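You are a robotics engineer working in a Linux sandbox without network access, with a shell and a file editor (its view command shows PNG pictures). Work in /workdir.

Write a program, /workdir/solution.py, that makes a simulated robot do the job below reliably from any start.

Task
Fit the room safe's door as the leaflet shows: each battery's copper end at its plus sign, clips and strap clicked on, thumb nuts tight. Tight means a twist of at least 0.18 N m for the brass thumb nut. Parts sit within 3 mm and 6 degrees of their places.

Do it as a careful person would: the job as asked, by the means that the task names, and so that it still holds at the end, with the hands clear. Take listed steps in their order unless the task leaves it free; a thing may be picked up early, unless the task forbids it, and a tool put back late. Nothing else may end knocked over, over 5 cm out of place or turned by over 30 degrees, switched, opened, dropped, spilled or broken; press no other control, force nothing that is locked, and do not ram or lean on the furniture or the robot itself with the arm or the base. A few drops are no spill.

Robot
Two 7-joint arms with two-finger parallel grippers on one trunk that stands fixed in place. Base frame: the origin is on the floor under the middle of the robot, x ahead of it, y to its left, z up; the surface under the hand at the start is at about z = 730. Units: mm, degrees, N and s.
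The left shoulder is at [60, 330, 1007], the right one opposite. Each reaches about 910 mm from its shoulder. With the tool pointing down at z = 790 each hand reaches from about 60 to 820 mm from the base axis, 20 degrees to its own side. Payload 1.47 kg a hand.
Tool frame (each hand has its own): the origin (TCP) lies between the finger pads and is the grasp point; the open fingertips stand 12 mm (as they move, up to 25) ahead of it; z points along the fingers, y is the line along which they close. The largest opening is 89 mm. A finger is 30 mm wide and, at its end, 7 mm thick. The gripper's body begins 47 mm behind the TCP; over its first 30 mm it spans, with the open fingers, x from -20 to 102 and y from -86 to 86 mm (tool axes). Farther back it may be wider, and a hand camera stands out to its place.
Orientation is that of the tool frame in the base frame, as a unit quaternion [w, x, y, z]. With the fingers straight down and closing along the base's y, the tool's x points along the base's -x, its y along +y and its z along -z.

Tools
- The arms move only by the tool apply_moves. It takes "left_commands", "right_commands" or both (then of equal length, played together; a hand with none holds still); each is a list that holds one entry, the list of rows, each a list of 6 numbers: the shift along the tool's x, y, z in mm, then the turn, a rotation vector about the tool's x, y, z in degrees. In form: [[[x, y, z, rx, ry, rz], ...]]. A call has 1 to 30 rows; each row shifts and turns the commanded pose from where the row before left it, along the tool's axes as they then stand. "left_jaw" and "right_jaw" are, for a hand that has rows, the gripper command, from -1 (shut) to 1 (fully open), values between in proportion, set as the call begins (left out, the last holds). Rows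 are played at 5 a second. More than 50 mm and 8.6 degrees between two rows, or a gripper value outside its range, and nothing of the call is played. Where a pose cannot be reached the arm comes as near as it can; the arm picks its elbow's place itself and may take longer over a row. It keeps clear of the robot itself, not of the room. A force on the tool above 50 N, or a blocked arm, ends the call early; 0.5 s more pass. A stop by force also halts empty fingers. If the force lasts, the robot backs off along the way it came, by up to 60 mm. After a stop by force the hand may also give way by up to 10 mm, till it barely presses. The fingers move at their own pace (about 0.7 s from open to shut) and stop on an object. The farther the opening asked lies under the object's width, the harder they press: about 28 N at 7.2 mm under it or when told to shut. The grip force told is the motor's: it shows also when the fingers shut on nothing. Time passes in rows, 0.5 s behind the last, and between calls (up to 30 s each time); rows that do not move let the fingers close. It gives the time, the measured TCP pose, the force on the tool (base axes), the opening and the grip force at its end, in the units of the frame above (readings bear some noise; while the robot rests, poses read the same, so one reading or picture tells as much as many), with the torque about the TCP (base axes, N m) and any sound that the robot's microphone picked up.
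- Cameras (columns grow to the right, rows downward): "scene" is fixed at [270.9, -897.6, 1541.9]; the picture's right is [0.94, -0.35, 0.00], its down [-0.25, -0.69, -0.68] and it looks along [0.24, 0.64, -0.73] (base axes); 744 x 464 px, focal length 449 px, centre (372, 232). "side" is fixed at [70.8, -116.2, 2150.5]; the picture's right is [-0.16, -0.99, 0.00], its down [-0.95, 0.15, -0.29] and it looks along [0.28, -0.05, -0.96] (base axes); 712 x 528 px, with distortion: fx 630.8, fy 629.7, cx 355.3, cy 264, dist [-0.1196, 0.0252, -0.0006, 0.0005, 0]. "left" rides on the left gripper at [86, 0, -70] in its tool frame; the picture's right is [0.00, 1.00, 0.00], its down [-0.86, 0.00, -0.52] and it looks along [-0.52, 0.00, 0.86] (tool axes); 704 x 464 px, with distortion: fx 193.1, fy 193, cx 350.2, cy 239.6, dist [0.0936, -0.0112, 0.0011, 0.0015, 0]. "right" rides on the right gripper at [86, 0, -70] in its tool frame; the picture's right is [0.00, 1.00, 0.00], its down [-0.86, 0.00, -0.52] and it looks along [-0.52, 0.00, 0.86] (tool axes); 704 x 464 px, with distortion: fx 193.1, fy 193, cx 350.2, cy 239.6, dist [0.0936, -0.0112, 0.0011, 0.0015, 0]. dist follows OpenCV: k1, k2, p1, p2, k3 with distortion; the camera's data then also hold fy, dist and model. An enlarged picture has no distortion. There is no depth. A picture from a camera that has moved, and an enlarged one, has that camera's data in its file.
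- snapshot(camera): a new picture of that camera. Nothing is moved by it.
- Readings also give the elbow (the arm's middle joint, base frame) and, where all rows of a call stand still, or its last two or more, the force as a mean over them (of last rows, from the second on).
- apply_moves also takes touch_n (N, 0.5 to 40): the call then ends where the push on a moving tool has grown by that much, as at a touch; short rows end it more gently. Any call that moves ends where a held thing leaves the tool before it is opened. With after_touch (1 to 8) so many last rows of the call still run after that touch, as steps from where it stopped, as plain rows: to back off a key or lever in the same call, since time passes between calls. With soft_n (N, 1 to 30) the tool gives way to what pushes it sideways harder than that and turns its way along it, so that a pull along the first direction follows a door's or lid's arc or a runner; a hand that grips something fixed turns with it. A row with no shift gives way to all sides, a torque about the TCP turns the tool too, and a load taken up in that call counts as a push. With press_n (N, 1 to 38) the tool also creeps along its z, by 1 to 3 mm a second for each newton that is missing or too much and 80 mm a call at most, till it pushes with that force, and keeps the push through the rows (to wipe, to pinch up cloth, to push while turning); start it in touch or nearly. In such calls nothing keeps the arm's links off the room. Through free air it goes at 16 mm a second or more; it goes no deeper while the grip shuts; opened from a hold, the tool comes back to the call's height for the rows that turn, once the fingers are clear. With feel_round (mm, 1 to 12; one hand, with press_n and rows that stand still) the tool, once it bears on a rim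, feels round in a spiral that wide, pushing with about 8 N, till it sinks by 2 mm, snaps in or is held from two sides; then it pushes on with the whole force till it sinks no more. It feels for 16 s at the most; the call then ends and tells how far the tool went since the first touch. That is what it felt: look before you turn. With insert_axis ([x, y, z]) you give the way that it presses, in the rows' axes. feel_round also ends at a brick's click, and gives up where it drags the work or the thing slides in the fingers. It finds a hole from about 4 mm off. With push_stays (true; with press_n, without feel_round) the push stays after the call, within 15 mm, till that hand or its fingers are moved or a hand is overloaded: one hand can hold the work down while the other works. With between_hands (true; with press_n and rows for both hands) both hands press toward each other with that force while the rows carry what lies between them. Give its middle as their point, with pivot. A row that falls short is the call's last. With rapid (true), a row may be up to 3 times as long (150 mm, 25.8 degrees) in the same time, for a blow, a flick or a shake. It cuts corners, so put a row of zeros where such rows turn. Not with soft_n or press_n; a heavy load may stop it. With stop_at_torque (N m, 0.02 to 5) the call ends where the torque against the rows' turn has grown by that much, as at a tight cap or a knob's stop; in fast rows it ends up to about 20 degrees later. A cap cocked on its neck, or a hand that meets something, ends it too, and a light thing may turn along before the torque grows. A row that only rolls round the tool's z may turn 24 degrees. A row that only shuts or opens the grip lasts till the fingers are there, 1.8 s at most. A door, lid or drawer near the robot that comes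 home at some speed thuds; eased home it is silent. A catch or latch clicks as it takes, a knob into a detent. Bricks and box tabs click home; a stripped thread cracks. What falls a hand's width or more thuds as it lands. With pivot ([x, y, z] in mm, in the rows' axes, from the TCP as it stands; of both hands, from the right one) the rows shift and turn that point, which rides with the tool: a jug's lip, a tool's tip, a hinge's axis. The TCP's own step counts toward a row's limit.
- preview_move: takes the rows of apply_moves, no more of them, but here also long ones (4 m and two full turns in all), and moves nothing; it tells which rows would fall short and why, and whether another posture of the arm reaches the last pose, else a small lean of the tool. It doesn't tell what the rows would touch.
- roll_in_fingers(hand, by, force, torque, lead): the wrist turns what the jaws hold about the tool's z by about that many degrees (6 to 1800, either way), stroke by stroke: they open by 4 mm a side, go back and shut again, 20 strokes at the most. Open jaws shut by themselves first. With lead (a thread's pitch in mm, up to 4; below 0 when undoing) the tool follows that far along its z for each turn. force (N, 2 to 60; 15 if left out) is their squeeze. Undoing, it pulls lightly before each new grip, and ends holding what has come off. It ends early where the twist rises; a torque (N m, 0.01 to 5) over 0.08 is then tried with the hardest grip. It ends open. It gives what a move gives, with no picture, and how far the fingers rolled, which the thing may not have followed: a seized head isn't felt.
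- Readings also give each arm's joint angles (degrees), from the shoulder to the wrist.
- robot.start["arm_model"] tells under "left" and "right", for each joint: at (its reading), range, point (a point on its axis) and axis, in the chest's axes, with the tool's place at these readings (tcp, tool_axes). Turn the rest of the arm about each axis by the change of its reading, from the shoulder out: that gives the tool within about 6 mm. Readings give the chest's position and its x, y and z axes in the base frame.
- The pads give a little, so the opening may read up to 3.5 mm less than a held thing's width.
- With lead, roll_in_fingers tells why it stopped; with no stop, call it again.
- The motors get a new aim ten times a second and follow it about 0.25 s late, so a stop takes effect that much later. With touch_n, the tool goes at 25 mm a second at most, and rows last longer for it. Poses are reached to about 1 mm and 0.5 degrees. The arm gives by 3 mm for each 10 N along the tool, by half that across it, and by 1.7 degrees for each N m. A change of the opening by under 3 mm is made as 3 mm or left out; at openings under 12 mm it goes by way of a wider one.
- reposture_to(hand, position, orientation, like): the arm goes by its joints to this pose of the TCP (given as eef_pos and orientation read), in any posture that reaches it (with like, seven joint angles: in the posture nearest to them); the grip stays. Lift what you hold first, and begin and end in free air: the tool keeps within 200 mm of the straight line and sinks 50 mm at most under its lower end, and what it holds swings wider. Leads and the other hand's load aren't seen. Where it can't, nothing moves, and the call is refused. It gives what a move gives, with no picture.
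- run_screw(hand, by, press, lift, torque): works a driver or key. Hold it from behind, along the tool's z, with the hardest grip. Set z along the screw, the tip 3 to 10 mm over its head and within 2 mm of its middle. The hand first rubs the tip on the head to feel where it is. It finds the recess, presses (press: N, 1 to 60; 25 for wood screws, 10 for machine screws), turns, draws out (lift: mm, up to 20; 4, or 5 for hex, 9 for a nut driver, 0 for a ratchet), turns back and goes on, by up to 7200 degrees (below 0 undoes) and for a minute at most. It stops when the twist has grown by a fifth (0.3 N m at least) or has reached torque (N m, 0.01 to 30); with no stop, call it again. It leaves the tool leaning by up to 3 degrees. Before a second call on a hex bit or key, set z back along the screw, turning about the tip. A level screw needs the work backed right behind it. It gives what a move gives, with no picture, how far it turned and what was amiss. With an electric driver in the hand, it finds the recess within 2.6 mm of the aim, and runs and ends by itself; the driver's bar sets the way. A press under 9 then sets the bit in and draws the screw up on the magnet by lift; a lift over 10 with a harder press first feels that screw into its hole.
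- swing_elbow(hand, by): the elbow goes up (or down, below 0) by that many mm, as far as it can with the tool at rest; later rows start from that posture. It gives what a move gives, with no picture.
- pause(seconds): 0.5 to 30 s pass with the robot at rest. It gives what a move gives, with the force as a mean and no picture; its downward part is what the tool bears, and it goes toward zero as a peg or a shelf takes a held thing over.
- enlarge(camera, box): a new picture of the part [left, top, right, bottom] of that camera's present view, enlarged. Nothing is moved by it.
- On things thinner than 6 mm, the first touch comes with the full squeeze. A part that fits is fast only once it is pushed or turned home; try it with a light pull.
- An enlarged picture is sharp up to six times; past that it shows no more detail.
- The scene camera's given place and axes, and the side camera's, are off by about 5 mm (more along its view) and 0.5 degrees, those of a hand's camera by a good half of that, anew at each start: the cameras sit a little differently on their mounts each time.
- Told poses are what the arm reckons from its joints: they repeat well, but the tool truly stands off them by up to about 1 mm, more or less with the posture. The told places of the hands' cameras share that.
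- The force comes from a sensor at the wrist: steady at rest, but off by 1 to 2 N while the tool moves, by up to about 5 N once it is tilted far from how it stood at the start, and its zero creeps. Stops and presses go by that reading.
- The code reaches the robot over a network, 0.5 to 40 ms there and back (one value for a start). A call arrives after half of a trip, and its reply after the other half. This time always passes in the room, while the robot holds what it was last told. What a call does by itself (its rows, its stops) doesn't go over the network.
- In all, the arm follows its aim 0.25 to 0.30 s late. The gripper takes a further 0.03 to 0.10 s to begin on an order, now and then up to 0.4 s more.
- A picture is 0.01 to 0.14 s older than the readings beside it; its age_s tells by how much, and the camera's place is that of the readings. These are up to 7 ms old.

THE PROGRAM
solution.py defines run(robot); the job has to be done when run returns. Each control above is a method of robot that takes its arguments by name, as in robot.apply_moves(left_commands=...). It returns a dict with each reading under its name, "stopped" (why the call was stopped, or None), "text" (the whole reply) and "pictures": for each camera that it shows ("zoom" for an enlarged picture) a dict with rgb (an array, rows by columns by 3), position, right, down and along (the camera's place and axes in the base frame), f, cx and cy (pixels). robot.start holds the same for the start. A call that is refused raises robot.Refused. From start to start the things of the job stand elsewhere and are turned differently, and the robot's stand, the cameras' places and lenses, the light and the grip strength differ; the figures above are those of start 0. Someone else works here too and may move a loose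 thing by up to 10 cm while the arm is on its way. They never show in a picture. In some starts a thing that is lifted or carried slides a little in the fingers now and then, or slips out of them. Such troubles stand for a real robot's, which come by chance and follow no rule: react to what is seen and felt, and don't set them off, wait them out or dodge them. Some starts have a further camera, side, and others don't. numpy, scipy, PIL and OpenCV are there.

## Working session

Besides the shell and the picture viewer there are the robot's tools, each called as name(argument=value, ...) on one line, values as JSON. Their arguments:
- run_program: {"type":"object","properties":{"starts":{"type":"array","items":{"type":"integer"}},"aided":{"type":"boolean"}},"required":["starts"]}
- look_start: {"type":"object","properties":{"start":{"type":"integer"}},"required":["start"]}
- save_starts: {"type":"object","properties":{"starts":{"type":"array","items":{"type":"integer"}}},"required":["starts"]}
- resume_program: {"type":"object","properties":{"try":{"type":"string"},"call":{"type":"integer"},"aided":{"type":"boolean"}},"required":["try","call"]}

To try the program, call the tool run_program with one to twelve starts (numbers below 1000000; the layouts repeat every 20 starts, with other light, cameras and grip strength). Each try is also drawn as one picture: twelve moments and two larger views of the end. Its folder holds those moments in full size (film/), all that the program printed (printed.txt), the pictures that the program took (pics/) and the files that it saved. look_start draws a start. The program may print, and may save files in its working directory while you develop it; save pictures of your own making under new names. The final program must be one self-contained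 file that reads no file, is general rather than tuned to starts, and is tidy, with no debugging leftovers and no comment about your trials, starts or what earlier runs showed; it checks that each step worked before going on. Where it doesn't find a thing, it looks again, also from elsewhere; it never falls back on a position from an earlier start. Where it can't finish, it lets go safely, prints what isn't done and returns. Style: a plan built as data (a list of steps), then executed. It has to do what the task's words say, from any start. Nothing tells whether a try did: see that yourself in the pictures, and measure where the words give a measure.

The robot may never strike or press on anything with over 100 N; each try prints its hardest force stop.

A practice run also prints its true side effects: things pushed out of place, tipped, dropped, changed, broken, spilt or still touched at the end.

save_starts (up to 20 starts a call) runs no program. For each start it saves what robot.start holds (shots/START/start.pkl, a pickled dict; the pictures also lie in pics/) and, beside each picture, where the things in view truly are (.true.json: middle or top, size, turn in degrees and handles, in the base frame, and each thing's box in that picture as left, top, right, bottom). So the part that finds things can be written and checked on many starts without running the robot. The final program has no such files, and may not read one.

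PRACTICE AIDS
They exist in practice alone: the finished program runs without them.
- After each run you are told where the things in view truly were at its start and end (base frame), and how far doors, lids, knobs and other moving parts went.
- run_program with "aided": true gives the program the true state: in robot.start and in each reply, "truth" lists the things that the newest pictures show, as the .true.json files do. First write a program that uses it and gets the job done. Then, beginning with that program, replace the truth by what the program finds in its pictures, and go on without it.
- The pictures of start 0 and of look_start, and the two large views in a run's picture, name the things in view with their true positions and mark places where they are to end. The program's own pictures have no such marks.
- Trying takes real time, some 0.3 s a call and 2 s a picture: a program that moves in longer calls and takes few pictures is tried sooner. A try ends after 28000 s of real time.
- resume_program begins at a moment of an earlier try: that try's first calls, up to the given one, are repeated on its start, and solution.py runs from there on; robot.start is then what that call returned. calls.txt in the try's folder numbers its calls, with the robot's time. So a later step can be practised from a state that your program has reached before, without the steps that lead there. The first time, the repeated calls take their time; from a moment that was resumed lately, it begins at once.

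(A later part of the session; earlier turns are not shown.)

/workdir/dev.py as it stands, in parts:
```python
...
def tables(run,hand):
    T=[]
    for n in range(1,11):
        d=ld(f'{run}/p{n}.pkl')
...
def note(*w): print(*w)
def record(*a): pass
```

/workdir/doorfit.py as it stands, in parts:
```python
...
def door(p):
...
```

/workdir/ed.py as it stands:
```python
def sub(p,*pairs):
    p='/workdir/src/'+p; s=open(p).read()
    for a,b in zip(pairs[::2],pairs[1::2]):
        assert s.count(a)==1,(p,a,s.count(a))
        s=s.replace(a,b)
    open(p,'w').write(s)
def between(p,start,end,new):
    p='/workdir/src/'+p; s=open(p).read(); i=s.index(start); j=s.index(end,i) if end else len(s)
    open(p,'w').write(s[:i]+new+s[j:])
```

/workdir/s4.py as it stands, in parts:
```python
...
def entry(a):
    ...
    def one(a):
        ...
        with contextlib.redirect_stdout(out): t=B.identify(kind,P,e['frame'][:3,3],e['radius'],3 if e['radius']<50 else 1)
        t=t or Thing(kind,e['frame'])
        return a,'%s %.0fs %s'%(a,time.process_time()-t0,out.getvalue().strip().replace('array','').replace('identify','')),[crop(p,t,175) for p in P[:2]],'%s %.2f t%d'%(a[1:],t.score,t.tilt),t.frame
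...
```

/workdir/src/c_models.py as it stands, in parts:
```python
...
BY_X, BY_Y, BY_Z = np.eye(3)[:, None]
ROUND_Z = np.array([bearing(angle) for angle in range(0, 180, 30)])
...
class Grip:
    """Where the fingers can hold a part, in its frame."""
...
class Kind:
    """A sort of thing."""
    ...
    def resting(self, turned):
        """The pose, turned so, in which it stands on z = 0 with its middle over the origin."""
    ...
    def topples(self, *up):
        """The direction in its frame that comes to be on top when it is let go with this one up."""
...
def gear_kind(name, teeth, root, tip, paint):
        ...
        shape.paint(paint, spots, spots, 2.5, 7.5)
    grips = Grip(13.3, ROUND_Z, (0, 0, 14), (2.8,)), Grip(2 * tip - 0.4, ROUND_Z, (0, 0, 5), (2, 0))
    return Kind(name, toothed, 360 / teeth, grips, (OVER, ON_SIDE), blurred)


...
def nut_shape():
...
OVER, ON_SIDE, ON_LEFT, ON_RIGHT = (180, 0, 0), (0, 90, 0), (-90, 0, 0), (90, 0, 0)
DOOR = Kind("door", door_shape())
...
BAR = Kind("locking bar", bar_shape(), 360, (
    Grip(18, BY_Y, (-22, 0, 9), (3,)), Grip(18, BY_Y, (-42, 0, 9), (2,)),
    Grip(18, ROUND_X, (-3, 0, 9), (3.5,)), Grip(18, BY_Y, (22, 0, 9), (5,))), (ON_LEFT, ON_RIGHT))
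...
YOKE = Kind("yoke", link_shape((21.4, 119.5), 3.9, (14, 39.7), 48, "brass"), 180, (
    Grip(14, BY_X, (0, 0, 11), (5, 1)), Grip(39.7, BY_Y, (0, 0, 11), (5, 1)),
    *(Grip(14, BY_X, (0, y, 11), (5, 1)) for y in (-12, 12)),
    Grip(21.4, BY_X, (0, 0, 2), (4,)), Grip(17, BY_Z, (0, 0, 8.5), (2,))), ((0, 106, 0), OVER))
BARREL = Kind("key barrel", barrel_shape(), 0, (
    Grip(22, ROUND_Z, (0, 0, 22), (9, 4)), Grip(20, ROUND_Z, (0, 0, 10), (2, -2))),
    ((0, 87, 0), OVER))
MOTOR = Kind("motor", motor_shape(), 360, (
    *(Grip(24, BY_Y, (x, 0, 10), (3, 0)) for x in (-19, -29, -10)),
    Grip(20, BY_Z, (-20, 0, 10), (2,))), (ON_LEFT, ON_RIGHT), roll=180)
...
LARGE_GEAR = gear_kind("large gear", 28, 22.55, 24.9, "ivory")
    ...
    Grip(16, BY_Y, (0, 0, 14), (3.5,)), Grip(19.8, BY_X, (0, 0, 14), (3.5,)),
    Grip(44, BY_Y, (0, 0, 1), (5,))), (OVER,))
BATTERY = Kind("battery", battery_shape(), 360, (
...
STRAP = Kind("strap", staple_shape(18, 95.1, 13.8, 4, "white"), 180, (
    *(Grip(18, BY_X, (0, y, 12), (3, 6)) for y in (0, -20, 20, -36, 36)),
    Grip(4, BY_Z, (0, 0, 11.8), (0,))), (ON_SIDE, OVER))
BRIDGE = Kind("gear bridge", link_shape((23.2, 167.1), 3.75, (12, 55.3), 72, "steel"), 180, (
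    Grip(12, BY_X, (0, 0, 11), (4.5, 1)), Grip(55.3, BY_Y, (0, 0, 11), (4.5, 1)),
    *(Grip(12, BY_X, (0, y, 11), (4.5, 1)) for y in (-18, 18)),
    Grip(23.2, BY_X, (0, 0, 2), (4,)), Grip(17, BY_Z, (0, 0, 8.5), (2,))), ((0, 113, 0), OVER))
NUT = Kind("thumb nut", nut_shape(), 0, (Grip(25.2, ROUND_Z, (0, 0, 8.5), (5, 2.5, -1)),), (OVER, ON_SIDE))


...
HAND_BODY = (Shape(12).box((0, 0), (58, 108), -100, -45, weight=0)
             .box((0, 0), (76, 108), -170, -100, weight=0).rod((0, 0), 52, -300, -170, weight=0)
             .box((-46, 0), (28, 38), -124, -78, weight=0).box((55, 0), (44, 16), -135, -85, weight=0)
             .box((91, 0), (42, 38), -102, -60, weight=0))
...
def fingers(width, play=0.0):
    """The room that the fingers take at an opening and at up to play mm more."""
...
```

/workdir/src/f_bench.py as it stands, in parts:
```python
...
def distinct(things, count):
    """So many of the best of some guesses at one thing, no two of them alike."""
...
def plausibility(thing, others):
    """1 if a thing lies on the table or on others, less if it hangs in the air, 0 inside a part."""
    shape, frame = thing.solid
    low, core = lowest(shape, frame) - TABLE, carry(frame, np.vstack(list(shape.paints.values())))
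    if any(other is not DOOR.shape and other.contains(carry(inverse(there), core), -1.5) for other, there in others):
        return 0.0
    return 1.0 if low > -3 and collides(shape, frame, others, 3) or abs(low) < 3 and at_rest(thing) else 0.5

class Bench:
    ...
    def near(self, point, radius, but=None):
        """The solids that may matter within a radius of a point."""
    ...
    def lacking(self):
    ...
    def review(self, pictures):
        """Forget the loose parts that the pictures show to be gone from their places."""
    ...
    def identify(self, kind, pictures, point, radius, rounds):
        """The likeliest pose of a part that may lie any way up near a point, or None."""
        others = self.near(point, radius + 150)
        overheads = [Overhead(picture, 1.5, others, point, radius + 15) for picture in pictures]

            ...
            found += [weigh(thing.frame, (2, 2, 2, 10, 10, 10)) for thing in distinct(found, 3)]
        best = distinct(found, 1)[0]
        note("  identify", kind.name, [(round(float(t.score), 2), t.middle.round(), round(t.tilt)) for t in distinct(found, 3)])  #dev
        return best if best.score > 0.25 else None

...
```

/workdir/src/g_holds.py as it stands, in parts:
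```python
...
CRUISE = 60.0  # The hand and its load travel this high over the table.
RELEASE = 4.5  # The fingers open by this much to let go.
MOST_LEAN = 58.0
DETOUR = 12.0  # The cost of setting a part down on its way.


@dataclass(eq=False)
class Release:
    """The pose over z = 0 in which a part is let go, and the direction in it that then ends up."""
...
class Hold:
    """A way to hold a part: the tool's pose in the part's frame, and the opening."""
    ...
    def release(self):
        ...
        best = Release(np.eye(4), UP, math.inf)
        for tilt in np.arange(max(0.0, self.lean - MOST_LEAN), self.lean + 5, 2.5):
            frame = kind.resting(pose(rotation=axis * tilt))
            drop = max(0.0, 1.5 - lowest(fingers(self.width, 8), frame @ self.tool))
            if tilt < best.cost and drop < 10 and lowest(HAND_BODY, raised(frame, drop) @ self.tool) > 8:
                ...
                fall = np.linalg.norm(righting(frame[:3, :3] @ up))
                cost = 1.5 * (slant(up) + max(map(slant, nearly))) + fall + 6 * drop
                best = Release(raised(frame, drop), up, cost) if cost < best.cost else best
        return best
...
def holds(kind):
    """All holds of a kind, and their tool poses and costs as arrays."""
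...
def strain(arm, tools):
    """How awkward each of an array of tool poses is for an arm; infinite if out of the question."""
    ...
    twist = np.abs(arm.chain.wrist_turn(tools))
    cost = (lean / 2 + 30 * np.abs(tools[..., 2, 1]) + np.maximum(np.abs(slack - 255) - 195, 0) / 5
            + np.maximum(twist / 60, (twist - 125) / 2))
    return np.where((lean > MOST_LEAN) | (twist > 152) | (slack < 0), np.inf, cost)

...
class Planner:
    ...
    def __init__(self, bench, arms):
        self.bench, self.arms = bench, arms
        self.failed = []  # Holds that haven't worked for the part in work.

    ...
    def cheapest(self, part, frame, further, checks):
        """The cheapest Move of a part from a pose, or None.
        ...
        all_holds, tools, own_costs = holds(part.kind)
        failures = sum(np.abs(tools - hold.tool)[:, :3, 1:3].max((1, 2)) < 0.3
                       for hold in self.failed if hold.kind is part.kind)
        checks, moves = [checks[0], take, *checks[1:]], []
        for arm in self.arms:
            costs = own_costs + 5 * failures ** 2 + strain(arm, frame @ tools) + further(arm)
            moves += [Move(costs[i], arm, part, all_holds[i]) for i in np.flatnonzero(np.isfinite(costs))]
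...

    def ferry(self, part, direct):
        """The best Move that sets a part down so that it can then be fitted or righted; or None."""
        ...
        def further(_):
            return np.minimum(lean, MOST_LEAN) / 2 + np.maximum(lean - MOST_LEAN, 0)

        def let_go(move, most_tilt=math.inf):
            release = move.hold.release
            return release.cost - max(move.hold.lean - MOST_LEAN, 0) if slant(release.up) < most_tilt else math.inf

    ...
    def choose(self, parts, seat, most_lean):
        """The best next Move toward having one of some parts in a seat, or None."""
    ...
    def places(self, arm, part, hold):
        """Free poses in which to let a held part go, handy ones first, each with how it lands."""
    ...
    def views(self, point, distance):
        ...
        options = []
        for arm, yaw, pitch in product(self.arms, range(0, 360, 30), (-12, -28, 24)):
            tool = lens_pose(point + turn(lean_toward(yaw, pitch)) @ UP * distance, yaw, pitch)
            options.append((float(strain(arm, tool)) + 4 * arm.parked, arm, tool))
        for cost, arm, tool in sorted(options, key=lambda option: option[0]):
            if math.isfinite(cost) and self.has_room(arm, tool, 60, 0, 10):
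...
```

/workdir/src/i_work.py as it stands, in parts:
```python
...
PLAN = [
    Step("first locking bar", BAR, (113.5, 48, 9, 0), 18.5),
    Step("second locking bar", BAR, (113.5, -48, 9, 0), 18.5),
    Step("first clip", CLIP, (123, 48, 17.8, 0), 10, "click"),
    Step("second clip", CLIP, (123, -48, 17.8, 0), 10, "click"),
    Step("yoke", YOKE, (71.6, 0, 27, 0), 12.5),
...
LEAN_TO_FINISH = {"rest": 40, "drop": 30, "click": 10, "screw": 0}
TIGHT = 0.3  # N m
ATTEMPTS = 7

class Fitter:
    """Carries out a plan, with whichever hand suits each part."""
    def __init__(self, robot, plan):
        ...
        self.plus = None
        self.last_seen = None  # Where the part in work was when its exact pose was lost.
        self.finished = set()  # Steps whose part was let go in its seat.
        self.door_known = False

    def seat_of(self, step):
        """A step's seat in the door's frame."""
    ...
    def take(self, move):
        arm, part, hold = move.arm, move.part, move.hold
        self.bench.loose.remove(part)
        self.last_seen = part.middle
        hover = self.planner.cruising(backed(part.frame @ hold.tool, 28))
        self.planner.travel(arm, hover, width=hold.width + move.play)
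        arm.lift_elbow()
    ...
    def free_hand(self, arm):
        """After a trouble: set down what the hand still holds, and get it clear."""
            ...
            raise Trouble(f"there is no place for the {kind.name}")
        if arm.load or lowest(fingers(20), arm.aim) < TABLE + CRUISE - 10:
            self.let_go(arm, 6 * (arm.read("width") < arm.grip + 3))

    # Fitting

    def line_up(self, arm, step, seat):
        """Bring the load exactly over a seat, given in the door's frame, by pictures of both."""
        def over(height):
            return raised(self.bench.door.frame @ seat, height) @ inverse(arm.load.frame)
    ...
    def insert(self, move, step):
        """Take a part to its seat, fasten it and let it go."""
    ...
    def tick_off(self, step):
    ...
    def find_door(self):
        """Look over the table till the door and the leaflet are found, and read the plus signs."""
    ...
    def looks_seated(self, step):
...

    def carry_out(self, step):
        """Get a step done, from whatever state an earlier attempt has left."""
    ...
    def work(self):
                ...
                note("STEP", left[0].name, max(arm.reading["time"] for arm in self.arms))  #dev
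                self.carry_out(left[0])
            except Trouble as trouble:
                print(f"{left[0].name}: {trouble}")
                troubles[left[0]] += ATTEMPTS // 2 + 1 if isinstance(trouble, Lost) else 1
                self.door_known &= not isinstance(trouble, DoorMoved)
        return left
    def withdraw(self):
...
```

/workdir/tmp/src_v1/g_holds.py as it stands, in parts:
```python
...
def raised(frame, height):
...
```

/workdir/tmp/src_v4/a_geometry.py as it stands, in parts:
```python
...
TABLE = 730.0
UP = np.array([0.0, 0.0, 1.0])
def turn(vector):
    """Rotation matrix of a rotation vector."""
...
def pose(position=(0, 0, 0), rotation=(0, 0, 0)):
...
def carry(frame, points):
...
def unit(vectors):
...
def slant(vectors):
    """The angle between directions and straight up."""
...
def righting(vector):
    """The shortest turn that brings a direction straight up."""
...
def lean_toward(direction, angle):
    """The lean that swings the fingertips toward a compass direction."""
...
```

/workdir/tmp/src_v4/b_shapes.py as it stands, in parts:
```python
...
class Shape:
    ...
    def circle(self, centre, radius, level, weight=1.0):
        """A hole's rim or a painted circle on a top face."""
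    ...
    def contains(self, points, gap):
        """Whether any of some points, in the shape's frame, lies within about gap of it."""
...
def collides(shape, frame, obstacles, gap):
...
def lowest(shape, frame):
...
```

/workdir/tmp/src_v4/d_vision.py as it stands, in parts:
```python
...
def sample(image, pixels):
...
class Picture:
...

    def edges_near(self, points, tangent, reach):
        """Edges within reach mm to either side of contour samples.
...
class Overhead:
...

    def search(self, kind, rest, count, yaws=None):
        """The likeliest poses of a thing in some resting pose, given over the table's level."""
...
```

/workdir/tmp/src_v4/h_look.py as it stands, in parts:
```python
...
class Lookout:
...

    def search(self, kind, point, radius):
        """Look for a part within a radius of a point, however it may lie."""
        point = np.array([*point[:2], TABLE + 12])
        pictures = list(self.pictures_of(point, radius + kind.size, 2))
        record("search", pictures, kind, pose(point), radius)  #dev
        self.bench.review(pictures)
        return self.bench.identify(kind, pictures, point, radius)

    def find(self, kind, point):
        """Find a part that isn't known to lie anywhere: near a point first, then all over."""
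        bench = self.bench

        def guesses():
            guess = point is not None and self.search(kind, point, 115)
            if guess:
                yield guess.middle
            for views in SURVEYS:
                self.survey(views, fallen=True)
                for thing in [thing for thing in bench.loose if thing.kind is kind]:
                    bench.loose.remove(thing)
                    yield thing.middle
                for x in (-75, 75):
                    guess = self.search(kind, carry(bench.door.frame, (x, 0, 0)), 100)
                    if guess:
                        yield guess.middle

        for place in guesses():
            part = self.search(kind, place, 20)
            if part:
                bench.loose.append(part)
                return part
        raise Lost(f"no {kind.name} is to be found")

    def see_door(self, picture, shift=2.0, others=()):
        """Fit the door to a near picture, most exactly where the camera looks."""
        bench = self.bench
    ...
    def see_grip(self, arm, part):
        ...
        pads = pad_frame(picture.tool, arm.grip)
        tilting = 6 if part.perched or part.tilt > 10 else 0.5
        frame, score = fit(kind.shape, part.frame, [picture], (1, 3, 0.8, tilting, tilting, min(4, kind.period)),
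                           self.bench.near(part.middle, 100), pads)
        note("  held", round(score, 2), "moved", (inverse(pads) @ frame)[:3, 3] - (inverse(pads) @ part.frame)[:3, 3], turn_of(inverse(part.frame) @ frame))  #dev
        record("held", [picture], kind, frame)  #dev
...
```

```bash
cd /workdir && export OMP_NUM_THREADS=1; grep -h " grip " runs/017_start*/printed.txt | sed 's/\[p[0-9]*\]//g' | awk '{d=$4-$2; n[$2]++; s[$2]+=d; if(!($2 in lo)||d<lo[$2])lo[$2]=d; if(!($2 in hi)||d>hi[$2])hi[$2]=d} END{for(k in n)print k,n[k],s[k]/n[k],lo[k],hi[k]}' | sort -n; python - <<'E'
from ed import *
sub('g_holds.py','MOST_LEAN = 58.0','HANDY_LEAN, MOST_LEAN = 55.0, 80.0',
'''        for tilt in np.arange(max(0.0, self.lean - MOST_LEAN), self.lean + 5, 2.5):
            frame = kind.resting(pose(rotation=axis * tilt))
''','''        for lean in np.arange(min(self.lean, MOST_LEAN - 2.5), -2.5, -2.5):
            tilt = self.lean - lean
            frame = kind.resting(pose(rotation=axis * tilt))
''','''+ fall + 6 * drop
''','''+ fall + 6 * drop + 3 * max(lean - HANDY_LEAN, 0)
''','''    cost = (lean / 2 + 30 * np.abs(tools[..., 2, 1]) + np.maximum(np.abs(slack - 255) - 195, 0) / 5
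            + np.maximum(twist / 60, (twist - 125) / 2))
''','''    cost = (np.maximum(lean / 2, 3 * lean - 2.5 * HANDY_LEAN) + 30 * np.abs(tools[..., 2, 1])
            + np.maximum(np.abs(slack - 255) - 195, 0) / 5 + np.maximum(twist / 60, (twist - 125) / 2))
''','np.minimum(lean, MOST_LEAN) / 2 + np.maximum(lean - MOST_LEAN, 0)','np.minimum(lean, HANDY_LEAN) / 2 + np.maximum(lean - HANDY_LEAN, 0)',
'max(move.hold.lean - MOST_LEAN, 0)','max(move.hold.lean - HANDY_LEAN, 0)')
sub('c_models.py','''    Grip(4, BY_Z, (0, 0, 11.8), (0,))), (ON_SIDE, OVER))''','''    *(Grip(18, BY_X, (0, y, 7), (3, 0)) for y in (-45, 45)),
    Grip(4, BY_Z, (0, 0, 11.8), (0,))), (ON_SIDE, OVER))''',
'''Grip(17, BY_Z, (0, 0, 8.5), (2,))), ((0, 106, 0), OVER))''','''Grip(17, BY_Z, (0, 0, 8.5), (2, -2)),
    Grip(39.7, BY_Y, (0, 0, 14.5), (2, -1))), ((0, 106, 0), OVER))''',
'''Grip(17, BY_Z, (0, 0, 8.5), (2,))), ((0, 113, 0), OVER))''','''Grip(17, BY_Z, (0, 0, 8.5), (2, -2)),
    Grip(55.3, BY_Y, (0, 0, 14.5), (2, -1))), ((0, 113, 0), OVER))''',
'''NUT = Kind("thumb nut", nut_shape(), 0, (Grip(25.2, ROUND_Z, (0, 0, 8.5), (5, 2.5, -1)),), (OVER, ON_SIDE))''',
'''NUT = Kind("thumb nut", nut_shape(), 0, (
    Grip(25.2, ROUND_Z, (0, 0, 8.5), (5, 2.5, -1)), Grip(13.6, BY_Z, (0, 0, 6.8), (4,))), (OVER, ON_SIDE))''',
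'''    Grip(44, BY_Y, (0, 0, 1), (5,))), (OVER,))''','''    *(Grip(44, BY_Y, (x, 0, 1), (5,)) for x in (0, -18, 18))), (OVER,))''')
E
time timeout 560 python t10.py 4,9
```

```text
12 7 -0.0142857 -0.1 0.1
13.3 16 0.275 -0.6 0.8
14 12 -0.00833333 -0.1 0.1
16 9 -0.0111111 -0.1 0.1
18 28 -0.728571 -10.3 0.1
21.6 9 -0.0111111 -0.1 0
24 8 0 -0.1 0.1
25.2 15 -0.253333 -1.3 0.8
27.6 3 -4.4 -4.4 -4.4
33.6 16 0.08125 -0.1 0.4
50 35 -0.225714 -10.3 0.5
4 locking bar   t 90 [ 578. -600.]: | w18 c16 pick40 put55 tilt35 drop0.0 ->2 | seat w18 pick2 put0  2s
9 locking bar   t 90 [ 440. -541.]: | w18 c16 pick40 put55 tilt35 drop0.0 ->2 | seat w18 pick2 put0  3s
4 locking bar   t 90 [ 625. -523.]: | w18 c16 pick40 put55 tilt35 drop0.0 ->2 | seat w18 pick2 put0  1s
9 locking bar   t 90 [ 455. -531.]: | w18 c16 pick50 put58 tilt32 drop0.0 ->4 | seat w18 pick4 put0  4s
4 clip          t 90 [ 460. -580.]: | w34 c10 pick50 put25 tilt15 drop0.0 ->0 | seat w34 pick0 put0  1s
9 clip          t 90 [ 475. -656.]: | w34 c10 pick20 put55 tilt15 drop0.0 ->0 | seat w34 pick0 put0  0s
4 clip          t180 [ 506. -502.]: | w34 c10 pick10 put55 tilt115 drop0.0 ->90 | w34 c10 pick20 put55 tilt15 drop0.0 ->0 | seat w34 pick0 put0  2s
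9 clip          t179 [ 503. -603.]: | w34 c10 pick20 put55 tilt105 drop0.0 ->90 | w34 c10 pick20 put55 tilt15 drop0.0 ->0 | seat w34 pick0 put0  4s
4 clip          t 90 [ 480. -539.]: | w15 c6 pick40 put45 tilt5 drop0.0 ->0 | seat w34 pick0 put0  1s
9 clip          t 90 [ 502. -611.]: | w15 c6 pick50 put38 tilt2 drop0.0 ->0 | seat w34 pick0 put0  0s
4 yoke          t106 [ 420. -675.]: | w17 c33 pick19 put55 tilt35 drop0.0 ->0 | seat w14 pick0 put0  2s
9 yoke          t106 [ 553. -564.]: | w17 c33 pick19 put55 tilt35 drop0.0 ->0 | seat w14 pick0 put0  2s
4 yoke          t180 [ 466. -598.]: | w21 c28 pick60 put53 tilt67 drop0.0 ->0 | seat w14 pick0 put0  2s
9 yoke          t179 [ 581. -512.]: | w21 c28 pick40 put68 tilt72 drop0.0 ->0 | seat w14 pick0 put0  3s
4 key barrel    t 87 [422. 202.]: | w22 c7 pick37 put50 tilt0 drop0.0 ->0 | seat w22 pick0 put0  1s
9 key barrel    t 87 [339. 255.]: | w22 c7 pick27 put55 tilt5 drop0.0 ->0 | seat w22 pick0 put0  1s
4 key barrel    t180 [468. 280.]: | w20 c6 pick20 put55 tilt105 drop0.2 ->87 | w20 c13 pick40 put32 tilt18 drop0.0 ->0 | seat w22 pick0 put0  42s
9 key barrel    t179 [367. 307.]: | w20 c6 pick20 put55 tilt105 drop0.2 ->87 | w20 c13 pick40 put32 tilt18 drop0.0 ->0 | seat w22 pick0 put0  48s
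4 motor         t 90 [640. 146.]: | w20 c22 pick40 put53 tilt38 drop0.0 ->0 | seat w24 pick0 put0  6s
9 motor         t 90 [317. -57.]: | w20 c18 pick30 put53 tilt37 drop0.0 ->0 | seat w24 pick0 put0  23s
4 motor         t 90 [687. 223.]: | w20 c22 pick40 put53 tilt37 drop0.0 ->0 | seat w24 pick0 put0  5s
9 motor         t 90 [345.  -5.]: | w20 c18 pick30 put53 tilt37 drop0.0 ->0 | seat w24 pick0 put0  20s
4 small gear    t180 [ 313. -125.]: | w28 c9 pick30 put60 tilt90 drop1.7 ->90 | w28 c13 pick18 put55 tilt25 drop0.0 ->0 | seat w13 pick0 put0  47s
9 small gear    t180 [549. 258.]: | w28 c9 pick30 put60 tilt90 drop1.7 ->90 | w28 c13 pick18 put55 tilt25 drop0.0 ->0 | seat w13 pick0 put0  13s
4 small gear    t 90 [359. -47.]: | w28 c10 pick20 put55 tilt15 drop0.2 ->0 | seat w13 pick0 put0  3s
9 small gear    t 90 [577. 310.]: | w28 c9 pick50 put25 tilt15 drop0.0 ->0 | seat w13 pick0 put0  3s
4 large gear    t180 [439.  11.]: | w49 c10 pick40 put52 tilt88 drop0.0 ->90 | w49 c13 pick33 put55 tilt5 drop0.2 ->0 | seat w13 pick0 put0  18s
9 large gear    t180 [608. -87.]: | w49 c6 pick30 put63 tilt87 drop0.0 ->90 | w49 c13 pick33 put55 tilt5 drop0.2 ->0 | seat w13 pick0 put0  6s
4 large gear    t 90 [486.  88.]: | w49 c13 pick50 put38 tilt2 drop0.0 ->0 | seat w13 pick0 put0  2s
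9 large gear    t 90 [636. -35.]: | w49 c13 pick50 put38 tilt2 drop0.0 ->0 | seat w13 pick0 put0  2s
4 circuit board t180 [348.  80.]: | w44 c18 pick60 put50 tilt70 drop0.0 ->0 | seat w16 pick0 put0  1s
9 circuit board t180 [327.  44.]: | w44 c18 pick60 put50 tilt70 drop0.0 ->0 | seat w16 pick0 put0  1s
4 strap         t 90 [547. 204.]: | w4 c42 pick10 put58 tilt32 drop0.0 ->0 | seat w18 pick0 put0  2s
9 strap         t 90 [490. 254.]: | w4 c42 pick10 put58 tilt32 drop0.0 ->0 | seat w18 pick0 put0  2s
4 strap         t180 [563. 220.]: | w18 c37 pick60 put55 tilt65 drop0.0 ->0 | seat w18 pick0 put0  3s
9 strap         t179 [518. 307.]: | w18 c43 pick60 put55 tilt65 drop0.0 ->0 | seat w18 pick0 put0  3s
4 gear bridge   t113 [ 627. -207.]: | w17 c33 pick25 put55 tilt35 drop0.0 ->0 | seat w12 pick0 put0  5s
9 gear bridge   t113 [ 730. -525.]: NO WAY  2s
4 gear bridge   t180 [ 663. -136.]: | w23 c28 pick50 put55 tilt75 drop0.0 ->0 | seat w12 pick0 put0  1s
9 gear bridge   t179 [ 759. -473.]: | w23 c24 pick0 put0 tilt180 drop0.0 ->180 | w23 c28 pick50 put55 tilt75 drop0.0 ->0 | seat w12 pick0 put0  1s
4 thumb nut     t180 [ 690. -516.]: | w25 c6 pick20 put55 tilt105 drop0.0 ->90 | w25 c10 pick18 put55 tilt25 drop0.0 ->0 | seat w25 pick0 put0  7s
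9 thumb nut     t180 [ 449. -406.]: | w25 c6 pick20 put55 tilt105 drop0.0 ->90 | w25 c10 pick18 put55 tilt25 drop0.0 ->0 | seat w25 pick0 put0  14s
4 thumb nut     t 90 [ 737. -439.]: NO WAY  1s
9 thumb nut     t 90 [ 477. -354.]: | w25 c6 pick50 put35 tilt5 drop0.3 ->0 | seat w25 pick0 put0  0s
real	2m41.283s
user	5m13.143s
sys	0m0.287s
```

```bash
cd /workdir && export OMP_NUM_THREADS=1; python - <<'E'
from ed import *
sub('c_models.py','Grip(22, ROUND_Z, (0, 0, 22), (9, 4))','Grip(21.7, ROUND_Z, (0, 0, 22), (9, 4))','Grip(2 * tip - 0.4, ROUND_Z','Grip(root + tip, ROUND_Z')
sub('d_vision.py','''    def edges_near(self''','''    def ignore(self, shape, frame):
        """Blank out the edges that a known thing accounts for."""
        radius = max(2, round(1.2 / self.pixel_at(frame[:3, 3])))
        for pixel in self.project(self.contour(shape, frame)[0]).round().astype(int).tolist():
            cv2.circle(self.tensor, pixel, radius, (0, 0, 0), -1)

    def edges_near(self''')
sub('f_bench.py','''        """The likeliest pose of a part that may lie any way up near a point, or None."""
        others = self.near(point, radius + 150)
''','''        """The likeliest poses, at different places, of a part that may lie any way up near a point."""
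        others = self.near(point, radius + 150)
        for picture, (shape, frame) in product(pictures, others):
            if shape is kind.rough:
                picture.ignore(shape, frame)
''','''        best = distinct(found, 1)[0]
''','''        best = distinct(found, 1)
        best += distinct([thing for thing in found if np.linalg.norm(thing.middle - best[0].middle) > 20], 1)
''','''        return best if best.score > 0.25 else None''','''        return [thing for thing in best if thing.score > 0.27]''')
sub('g_holds.py','''        for arm, yaw, pitch in product(self.arms, range(0, 360, 30), (-12, -28, 24)):
            tool = lens_pose(point + turn(lean_toward(yaw, pitch)) @ UP * distance, yaw, pitch)
            options.append((float(strain(arm, tool)) + 4 * arm.parked, arm, tool))
''','''        for arm, yaw, (sight, pitch) in product(self.arms, range(0, 360, 30), SIGHTS):
            tool = lens_pose(point + turn(lean_toward(yaw, sight)) @ UP * distance, yaw, pitch)
            options.append((float(strain(arm, tool)) + 4 * arm.parked + (pitch - sight) / 9, arm, tool))
''','''DETOUR = 12.0  # The cost of setting a part down on its way.
''','''DETOUR = 12.0  # The cost of setting a part down on its way.
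SIGHTS = ((-12, -12), (-38, -12), (-14, 12), (24, 24))  # A line of sight's pitch, and the camera's.
''')
between('h_look.py','    def search(self','    def see_door','''    def search(self, kind, point, radius):
        """Look for a part within a radius of a point, however it may lie; the likeliest first."""
        point, closely = np.array([*point[:2], TABLE + 12]), radius < 50
        pictures = list(self.pictures_of(point, radius + kind.size, 3 if closely else 2))
        record("search", pictures, kind, pose(point), radius)  #dev
        self.bench.review(pictures)
        return self.bench.identify(kind, pictures, point, radius, 3 if closely else 1)

    def find(self, kind, point):
        """Find a part that isn't known to lie anywhere: near a point first, then all over."""
        bench = self.bench

        def sweeps():
            if point is not None:
                yield self.search(kind, point, 115)
            for views in SURVEYS:
                known = list(bench.loose)
                self.survey(views, fallen=True)
                guesses = [thing for thing in bench.loose if thing.kind is kind and thing not in known]
                bench.loose = [thing for thing in bench.loose if thing not in guesses]
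                yield guesses
                for x in (-75, 75):
                    yield self.search(kind, carry(bench.door.frame, (x, 0, 0)), 100)

        for guesses in sweeps():
            found = []
            for guess in guesses:
                if all(part.score < 0.5 for part in found):
                    found += self.search(kind, guess.middle, 20)
            if found:
                bench.loose += distinct(found, 1)
                return bench.loose[-1]
        raise Lost(f"no {kind.name} is to be found")

''')
between('h_look.py','        tilting = 6 if','        note("  held"','''        tilting, spin = 6 if part.perched or part.tilt > 10 else 0.5, kind.period if part.tilt < 10 else 360
        firm, shoved = (fit(kind.shape, part.frame, [picture], leeway, self.bench.near(part.middle, 100), pads)
                        for leeway in ((1, 3, 0.8, tilting, tilting, min(4, spin)),
                                       (4, 4, 1.5, 2 * tilting, 2 * tilting, min(12, spin))))
        frame, score = shoved if shoved[1] > firm[1] + 0.15 else firm
''')
sub('i_work.py','''        if arm.load or lowest(fingers(20), arm.aim) < TABLE + CRUISE - 10:
            self.let_go(arm, 6 * (arm.read("width") < arm.grip + 3))
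''','''        if arm.load or lowest(fingers(20), arm.aim) < TABLE + CRUISE - 10:
            taken, slipped = self.last_seen, not arm.holding
            self.let_go(arm, 6 * (arm.read("width") < arm.grip + 3))
            if slipped and taken is not None:
                # The hand has gone on a little since the part fell.
                back = taken - self.last_seen
                self.last_seen += unit(back) * min(np.linalg.norm(back), 45)
''','''        self.bench.loose.remove(part)
        self.last_seen = part.middle
''','''        self.bench.loose.remove(part)
        self.planner.tried.append(hold)
        self.last_seen = part.middle
''','''        self.last_seen = None

    # Keeping track''','''        self.last_seen = None
        self.planner.tried.clear()

    # Keeping track''','ATTEMPTS = 7','ATTEMPTS = 9')
sub('g_holds.py','''self.failed = []  # Holds that haven't worked for the part in work.''','''self.tried = []  # The holds that the part in work has been taken by so far.''',
'''        failures = sum(np.abs(tools - hold.tool)[:, :3, 1:3].max((1, 2)) < 0.3
                       for hold in self.failed if hold.kind is part.kind)
''','''        repeats = sum(np.abs(tools - hold.tool)[:, :3, 1:3].max((1, 2)) < 0.3 for hold in self.tried)
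''','own_costs + 5 * failures ** 2 +','own_costs + repeats ** 3 +')
between('i_work.py','    def carry_out(','    def ferry(self','''    def inspect(self):
        """Look over the parts fitted so far, and take up again the steps that are in doubt."""
        bench = self.bench
        pictures = [picture for x in (-80, 80)
                    for picture in self.lookout.pictures_of(carry(bench.door.frame, (x, 0, 15)), 105, 1)]
        for step in list(bench.fitted):
            part = bench.fitted.pop(step)
            if any(self.lookout.is_seated(picture, step.kind, self.seat_of(step))
                   for picture in sorted(pictures, key=lambda picture: -picture.shows(part))):
                self.tick_off(step)

    def carry_out(self, step):
        """Get a step done, from whatever state it is in; tells whether a part had to be moved."""
        bench = self.bench
        for arm in self.arms:
            self.free_hand(arm)
        if not self.door_known:
            self.find_door()
        if step in self.finished:
            if self.looks_seated(step):
                self.tick_off(step)
                return False
            self.finished.discard(step)
            self.last_seen = (bench.door.frame @ self.seat_of(step))[:3, 3]
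        for _ in range(5):
            parts = [part for part in bench.loose if part.kind is step.kind]
            if not parts or self.last_seen is not None and bench.lacking()[step.kind]:
                parts = [self.lookout.find(step.kind, self.last_seen)]
            seat = raised(bench.door.frame @ self.seat_of(step), step.stand)
            move = self.planner.choose(parts, seat, LEAN_TO_FINISH[step.finish])
            if not move:
                self.last_seen = parts[0].middle
                bench.loose.remove(parts[0])
                raise Trouble(f"there is no way to take the {step.kind.name}")
            note(" direct" if move.to_seat else " ferry", move.arm.name, move.hold.width, round(move.hold.lean), move.play, round(move.cost, 1), move.goal[:3, 3], slant(move.goal[:3, 2]).round(), "pick", slant(-(move.part.frame @ move.hold.tool)[:3, 2]).round(), "put", slant(-(move.goal @ move.hold.tool)[:3, 2]).round())  #dev
            if move.to_seat:
                self.insert(move, step)
                return True
            self.ferry(move)
        raise Trouble(f"the {step.kind.name} won't come to lie so that it can be fitted")

''')
sub('i_work.py','''                self.carry_out(left[0])
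''','''                if self.carry_out(left[0]) and (troubles[left[0]] or len(left) == 1):
                    self.inspect()
''','''                self.door_known &= not isinstance(trouble, DoorMoved)''','''                self.door_known &= not isinstance(trouble, DoorMoved) and troubles[left[0]] % 3 > 0''')
E
cat > x_tumble.py <<'E'
JOBS=[
 [('first locking bar',90),('first clip',90),('key barrel',90),('battery strap',150)],
 [('first locking bar',0),('first clip',150),('motor',90),('gear bridge',150),('first thumb nut',130)],
 [('first locking bar',90),('second locking bar',0),('yoke',100),('small gear',130),('battery strap',90)],
 [('first locking bar',0),('first clip',90),('key barrel',150),('circuit board',125),('gear bridge',100)],
]
def tumble(f,part,tilt):
    P=f.planner; kind=part.kind; lean=slant(-holds(kind)[1][:,:3,2])
    def check(move):
        h=move.hold; axis=unit(righting(-h.tool[:3,2])) if h.lean>1 else h.tool[:3,1]
        if abs(axis@h.tool[:3,1])<0.9: return math.inf
        if kind in (BAR,MOTOR) and abs(axis[0])<0.9 or kind in (YOKE,BRIDGE) and tilt<120 and abs(axis[1])<0.9: axis=np.array([1.,0,0]) if kind in (BAR,MOTOR) else np.array([0,1.,0])
        if kind is STRAP and tilt<120: axis=np.array([0,1.,0])
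        best=None
        for t in range(tilt,tilt-50,-10):
            frame=kind.resting(pose(rotation=axis*t)); T=frame@h.tool
            drop=max(0,1.5-lowest(fingers(h.width,10),T),9-lowest(HAND_BODY,T)); up=kind.topples(*frame[2,:3].round(2))
            if slant(-T[:3,2])<79 and drop<75 and slant(up)>tilt-25:
                c=drop+slant(-T[:3,2])
                if not best or c<best[0]: best=c,Release(raised(frame,drop),up,0)
        if not best: return math.inf
        move.fake=Hold(kind,h.tool,h.width,0,False); move.fake.release=best[1]; return best[0]
    def place(move):
        for move.goal,_ in P.places(move.arm,part,move.fake): return 0
        return math.inf
    m=P.cheapest(part,part.frame,lambda a:0*lean,[check,place])
    if not m: return print('NO TUMBLE')
    print('TUMBLE',kind.name,m.arm.name,m.hold.width,round(m.hold.lean),'tilt',slant(m.goal[:3,2]).round(),'drop',round(lowest(kind.rough,m.goal)-TABLE))
    f.ferry(m)
_find=Lookout.find
def find(self,kind,point):
    part=_find(self,kind,point); print('FOUND',kind.name,round(part.score,2),part.middle,'tilt',round(part.tilt)); return part
Lookout.find=find
_co=Fitter.carry_out; TODO={}
def co(self,step):
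    if not self.door_known: self.find_door()
    t=TODO.pop(step.name,0)
    if t:
        parts=[p for p in self.bench.loose if p.kind is step.kind]
        if parts: tumble(self,min(parts,key=lambda p:abs(p.middle[1]+250)),t); self.planner.tried.clear()
    return _co(self,step)
Fitter.carry_out=co
_work=Fitter.work
def work(self):
    k=JOBSEL.get(round(self.arms[0].read('eef_pos')[0]+self.arms[1].read('eef_pos')[1]),int(self.arms[0].lens['f']*100))%len(JOBS)
    print('JOB',k); TODO.update(JOBS[k]); self.plan=[s for s in PLAN if s.name in TODO]; given=[]
    while True:
        left=_work(self)
        if not left: return given
        print('GIVE UP',left[0].name); given.append(left[0]); self.withdraw(); self.plan.remove(left[0]); self.last_seen=None; self.planner.tried.clear()
Fitter.work=work
JOBSEL={}
E
python - <<'E'
import pickle
for n in range(20):
    s=pickle.load(open(f'/workdir/shots/{n}/start.pkl','rb')); print(n,round(s['left_eef_pos'][0]+s['right_eef_pos'][1]),int(s['pictures']['left']['f']*100)%4,end=' | ')
E
cat t3.py
```

```text
0 284 2 | 1 279 2 | 2 254 2 | 3 227 2 | 4 268 2 | 5 -211 2 | 6 130 2 | 7 -293 2 | 8 203 2 | 9 322 2 | 10 86 2 | 11 -308 2 | 12 408 2 | 13 223 2 | 14 114 2 | 15 291 2 | 16 28 2 | 17 134 2 | 18 313 2 | 19 218 2 | from dev import *
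import time,truth
WANT=Counter({BAR:2,CLIP:2,YOKE:1,BARREL:1,MOTOR:1,SMALL_GEAR:1,LARGE_GEAR:1,BOARD:1,BATTERY:4,STRAP:1,BRIDGE:1,NUT:2})
NAME={'guide clip':'clip','worm motor':'motor','double-a battery':'battery'}
OLD=(0,5,7,11,13,14,15,17)
def survey_pics(i):
    if i in OLD:
        FM=ld('tmp/fing.pkl')[1]; N=CAMERA_IN_TOOL; n=OLD.index(i)
        D=ld(f'runs/008_start{i}/data.pkl'); M={h:inverse(N)@inverse(FM[2*n+k])@N for k,h in enumerate(('right','left'))}
        return [Picture(d,M[d['hand']],[fingers(round(d['width']))]) for k,d in D.items() if k[0]=='s']
    return [getpic(f'runs/013_start{i}',n) for n in range(1,7)]
if __name__=='__main__':
  Bs=ld('tmp/benches.pkl')
  for i in map(int,sys.argv[1:]) if sys.argv[1:] else range(20):
    P=survey_pics(i)
    t=time.time(); B=Bench(WANT); B.find_fixtures(P); t1=time.time(); B.find_parts(P)
    err=[]
    for tr in truth.things(i):
        c=[th for th in B.loose if th.kind.name==NAME.get(tr['name'],tr['name'])]
        if c:
            th=min(c,key=lambda th:np.hypot(*(th.frame[:2,3]-tr['centre'][:2]))); err.append(np.hypot(*(th.frame[:2,3]-tr['centre'][:2])))
            if th.kind.period>90 and abs(wrap(turn_of(th.frame)[2]-tr['yaw'],th.kind.period))>3: print('yaw',tr['name'],turn_of(th.frame),tr['yaw'])
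    print(i,'%.1f %.1f'%(t1-t,time.time()-t1),'door %.2f leaf %.2f rack %.2f'%(B.door.score,B.leaflet.score,B.rack.score if B.rack else 0),[k.name for k in B.lacking()],'err',np.sort(err)[-3:],'low',[(t.kind.name,round(t.score,2)) for t in sorted(B.loose,key=lambda t:t.score)[:3]],flush=True)
    Bs[i]=[(t.kind.name,t.frame) for t in B.fixtures()+B.loose]
  pickle.dump(Bs,open('tmp/benches.pkl','wb'))
```

```bash
cd /workdir && export OMP_NUM_THREADS=1; python - <<'E'
s=open('t3.py').read()
s=s.replace("return [Picture(d,M[d['hand']],[fingers(round(d['width']))]) for k,d in D.items() if k[0]=='s']","S=[d for k,d in D.items() if k[0]=='s']; return [Picture(d,M[d['hand']],[fingers(round(d['width']))],np.median([table_colour(e['rgb']) for e in S if e['hand']==d['hand']],axis=0)) for d in S]")
s=s.replace("  pickle.dump(Bs,open('tmp/benches.pkl','wb'))","")
open('t3.py','w').write(s)
s=open('s4.py').read().replace("t=t or Thing(kind,e['frame'])","t=t[0] if t else Thing(kind,e['frame'])"); open('s4.py','w').write(s)
E
(python t3.py 0 1 2 3 4 5 6 7 8 9 > tmp/a.txt 2>&1 &  python t3.py 10 11 12 13 14 15 16 17 18 19 > tmp/b.txt 2>&1; wait); cat tmp/a.txt tmp/b.txt | cut -c1-220; python s4.py 016/2:19,21 016/3:369,388,390 016/6:67 | cut -c1-170
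```

```text
0 3.1 22.0 door 0.68 leaf 0.80 rack 0.63 [] err [2.14 2.37 2.44] low [('large gear', 0.61), ('locking bar', 0.64), ('motor', 0.64)]
Traceback (most recent call last):
  File "/workdir/t3.py", line 15, in <module>
    P=survey_pics(i)
  File "/workdir/t3.py", line 11, in survey_pics
    return [getpic(f'runs/013_start{i}',n) for n in range(1,7)]
            ~~~~~~^^^^^^^^^^^^^^^^^^^^^^^^
  File "/workdir/dev.py", line 43, in getpic
    p=Picture(d,d['mount'],[fingers(round(d['width']))] if screens else [],d['table'] if 'table' in d else tables(run,d['hand'])); p.w=d['width']; p.n=n; return p
                                                                                                           ~~~~~~^^^^^^^^^^^^^^^
  File "/workdir/dev.py", line 37, in tables
    d=ld(f'{run}/p{n}.pkl')
  File "/workdir/dev.py", line 5, in ld
    def ld(f): return pickle.load(open(f if f.endswith('.pkl') else f+'.pkl','rb'))
                                  ~~~~^^^^^^^^^^^^^^^^^^^^^^^^^^^^^^^^^^^^^^^^^^^^
FileNotFoundError: [Errno 2] No such file or directory: 'runs/013_start1/p7.pkl'
Traceback (most recent call last):
  File "/workdir/t3.py", line 15, in <module>
    P=survey_pics(i)
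  File "/workdir/t3.py", line 11, in survey_pics
    return [getpic(f'runs/013_start{i}',n) for n in range(1,7)]
            ~~~~~~^^^^^^^^^^^^^^^^^^^^^^^^
  File "/workdir/dev.py", line 43, in getpic
    p=Picture(d,d['mount'],[fingers(round(d['width']))] if screens else [],d['table'] if 'table' in d else tables(run,d['hand'])); p.w=d['width']; p.n=n; return p
                                                                                                           ~~~~~~^^^^^^^^^^^^^^^
  File "/workdir/dev.py", line 37, in tables
    d=ld(f'{run}/p{n}.pkl')
  File "/workdir/dev.py", line 5, in ld
    def ld(f): return pickle.load(open(f if f.endswith('.pkl') else f+'.pkl','rb'))
                                  ~~~~^^^^^^^^^^^^^^^^^^^^^^^^^^^^^^^^^^^^^^^^^^^^
FileNotFoundError: [Errno 2] No such file or directory: 'runs/013_start10/p7.pkl'
016/2:19 16s  locking bar [(0.45, ([ 496., -339.,  760.]), 147), (0.45, ([ 492., -336.,  762.]), 168), (0.42, ([ 489., -337.,  761.]), 142)]
016/2:21 20s  locking bar [(0.37, ([ 503., -344.,  755.]), 179), (0.34, ([ 504., -345.,  755.]), 171), (0.33, ([ 500., -345.,  776.]), 9)]
016/3:369 10s  battery [(0.77, ([491., -45., 738.]), 0), (0.42, ([583., -77., 746.]), 0), (0.41, ([585., -78., 741.]), 4)]
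016/3:388 11s  battery [(0.69, ([ 439., -126.,  754.]), 0), (0.46, ([ 479., -157.,  753.]), 4), (0.45, ([ 479., -156.,  759.]), 1)]
016/3:390 16s  battery [(0.74, ([ 439., -126.,  756.]), 0), (0.51, ([ 439., -126.,  753.]), 7), (0.5, ([ 439., -124.,  754.]), 9)]
016/6:67 20s  motor [(0.55, ([ 423., -123.,  749.]), 3), (0.53, ([ 424., -124.,  754.]), 5), (0.52, ([ 423., -121.,  746.]), 4)]
```

```bash
cd /workdir && export OMP_NUM_THREADS=1; sed -i "s/    for n in range(1,11):/    for n in range(1,11):\n        if not os.path.exists(f'{run}\/p{n}.pkl'): break/" dev.py; python - <<'E'
from ed import *
sub('f_bench.py','''    low, core = lowest(shape, frame) - TABLE, carry(frame, np.vstack(list(shape.paints.values())))
    if any(other is not DOOR.shape and other.contains(carry(inverse(there), core), -1.5) for other, there in others):
        return 0.0
''','''    low, parts = lowest(shape, frame) - TABLE, [solid for solid in others if solid[0] is not DOOR.shape]
    core = carry(frame, np.vstack(list(shape.paints.values())))
    if collides(shape, frame, parts, -4) or any(other.contains(carry(inverse(there), core), -1.5) for other, there in parts):
        return 0.0
''')
between('h_look.py','        for guesses in sweeps():','    def see_door','''        # A weak likeness will do only once there has been a look all over.
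        found = []
        for count, guesses in enumerate(sweeps()):
            for guess in guesses:
                if all(part.score < 0.5 for part in found):
                    found += self.search(kind, guess.middle, 20)
            if any(part.score > 0.42 or count > 2 for part in found):
                bench.loose += distinct(found, 1)
                return bench.loose[-1]
        raise Lost(f"no {kind.name} is to be found")

''')
E
(python t3.py 1 2 3 4 5 6 7 8 9 > tmp/a.txt 2>&1 &  python t3.py 10 11 12 13 14 15 16 17 18 19 > tmp/b.txt 2>&1; wait); cat tmp/a.txt tmp/b.txt | cut -c1-220; cat > t.py <<'E'
from s4 import *
run,e,B,P=entry('016/3:279'); kind=LARGE_GEAR; t=B.identify(kind,P,e['frame'][:3,3],20,1)[0]; o=B.near(t.middle,150)
for p in P:
    O=Overhead(p,1.5,o,t.middle,35); u=Thing(kind,t.frame); u.refit([p],(1.5,1.5,1,.3,.3,1),o)
    print(u.score,O.colours(u),p.shows(u,o),sample(O.tint,p.project(carry(t.frame,kind.rough.paints['ivory']))).mean(0),plausibility(t,o))
E
python t.py
```

```text
1 2.4 20.1 door 0.67 leaf 0.74 rack 0.63 [] err [2.02 3.41 5.12] low [('locking bar', 0.44), ('motor', 0.55), ('locking bar', 0.67)]
2 2.2 19.6 door 0.72 leaf 0.84 rack 0.70 [] err [3.02 3.3  3.5 ] low [('large gear', 0.57), ('small gear', 0.61), ('locking bar', 0.64)]
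3 2.2 20.2 door 0.68 leaf 0.74 rack 0.65 [] err [4.   4.21 4.41] low [('locking bar', np.float32(0.48)), ('motor', np.float32(0.5)), ('gear bridge', 0.56)]
yaw locking bar [  0.    -0.01 113.72] 118.0
4 2.6 22.0 door 0.68 leaf 0.80 rack 0.68 [] err [2.88 3.53 4.24] low [('large gear', 0.51), ('locking bar', 0.56), ('motor', 0.64)]
5 2.4 22.3 door 0.73 leaf 0.81 rack 0.70 [] err [2.94 3.08 3.19] low [('large gear', 0.53), ('motor', 0.61), ('locking bar', 0.66)]
6 2.5 21.5 door 0.72 leaf 0.82 rack 0.71 [] err [2.83 2.97 3.06] low [('large gear', 0.62), ('small gear', 0.68), ('motor', 0.68)]
7 3.0 24.8 door 0.71 leaf 0.67 rack 0.70 [] err [3.03 3.06 3.08] low [('large gear', 0.56), ('locking bar', 0.6), ('small gear', 0.64)]
yaw guide clip [ 0.    0.   42.62] -133.0
8 3.3 23.2 door 0.70 leaf 0.80 rack 0.63 [] err [3.1  3.11 3.16] low [('large gear', 0.56), ('locking bar', 0.59), ('gear bridge', 0.6)]
9 2.9 23.7 door 0.71 leaf 0.80 rack 0.68 [] err [2.24 2.66 2.75] low [('large gear', 0.55), ('locking bar', 0.59), ('small gear', 0.6)]
yaw worm motor [ -0.01  -0.01 147.05] 153.0
10 2.5 20.3 door 0.70 leaf 0.81 rack 0.69 [] err [1.83 2.24 2.78] low [('motor', np.float32(0.49)), ('large gear', 0.55), ('small gear', 0.59)]
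11 2.3 20.2 door 0.71 leaf 0.80 rack 0.67 [] err [3.12 3.13 3.39] low [('large gear', 0.62), ('locking bar', 0.66), ('small gear', 0.69)]
yaw worm motor [  -0.     -0.01 -150.54] -147.0
12 2.4 20.9 door 0.70 leaf 0.82 rack 0.71 [] err [3.82 4.07 4.14] low [('motor', 0.63), ('small gear', 0.63), ('large gear', 0.68)]
13 2.6 21.5 door 0.71 leaf 0.81 rack 0.68 [] err [3.28 3.69 4.25] low [('small gear', 0.55), ('large gear', 0.56), ('locking bar', 0.62)]
14 2.5 22.0 door 0.69 leaf 0.83 rack 0.66 [] err [2.79 2.98 4.51] low [('small gear', 0.57), ('locking bar', 0.6), ('large gear', 0.63)]
15 2.7 23.4 door 0.68 leaf 0.82 rack 0.71 [] err [3.57 3.63 4.04] low [('locking bar', 0.45), ('small gear', 0.61), ('large gear', np.float64(0.63))]
16 2.6 24.3 door 0.71 leaf 0.80 rack 0.68 [] err [3.01 3.32 3.36] low [('large gear', 0.64), ('small gear', 0.73), ('locking bar', 0.74)]
17 3.5 24.1 door 0.69 leaf 0.79 rack 0.70 [] err [3.07 3.52 4.34] low [('large gear', 0.39), ('locking bar', 0.58), ('small gear', 0.62)]
18 2.9 23.2 door 0.69 leaf 0.81 rack 0.69 [] err [2.42 2.8  4.86] low [('large gear', 0.42), ('small gear', 0.57), ('locking bar', 0.6)]
19 2.3 20.0 door 0.61 leaf 0.74 rack 0.66 [] err [3.36 3.36 4.75] low [('locking bar', 0.45), ('yoke', 0.56), ('motor', 0.6)]
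  identify large gear [(0.41, array([ 385., -224.,  754.]), 21), (0.4, array([ 384., -222.,  745.]), 157), (0.37, array([ 385., -225.,  753.]), 25)]
0.5554177607921913 0.8099731 1.0 [-0.    0.    0.09] 1.0
0.5821646068208209 0.62834114 1.0 [ 0.   -0.    0.03] 1.0
```

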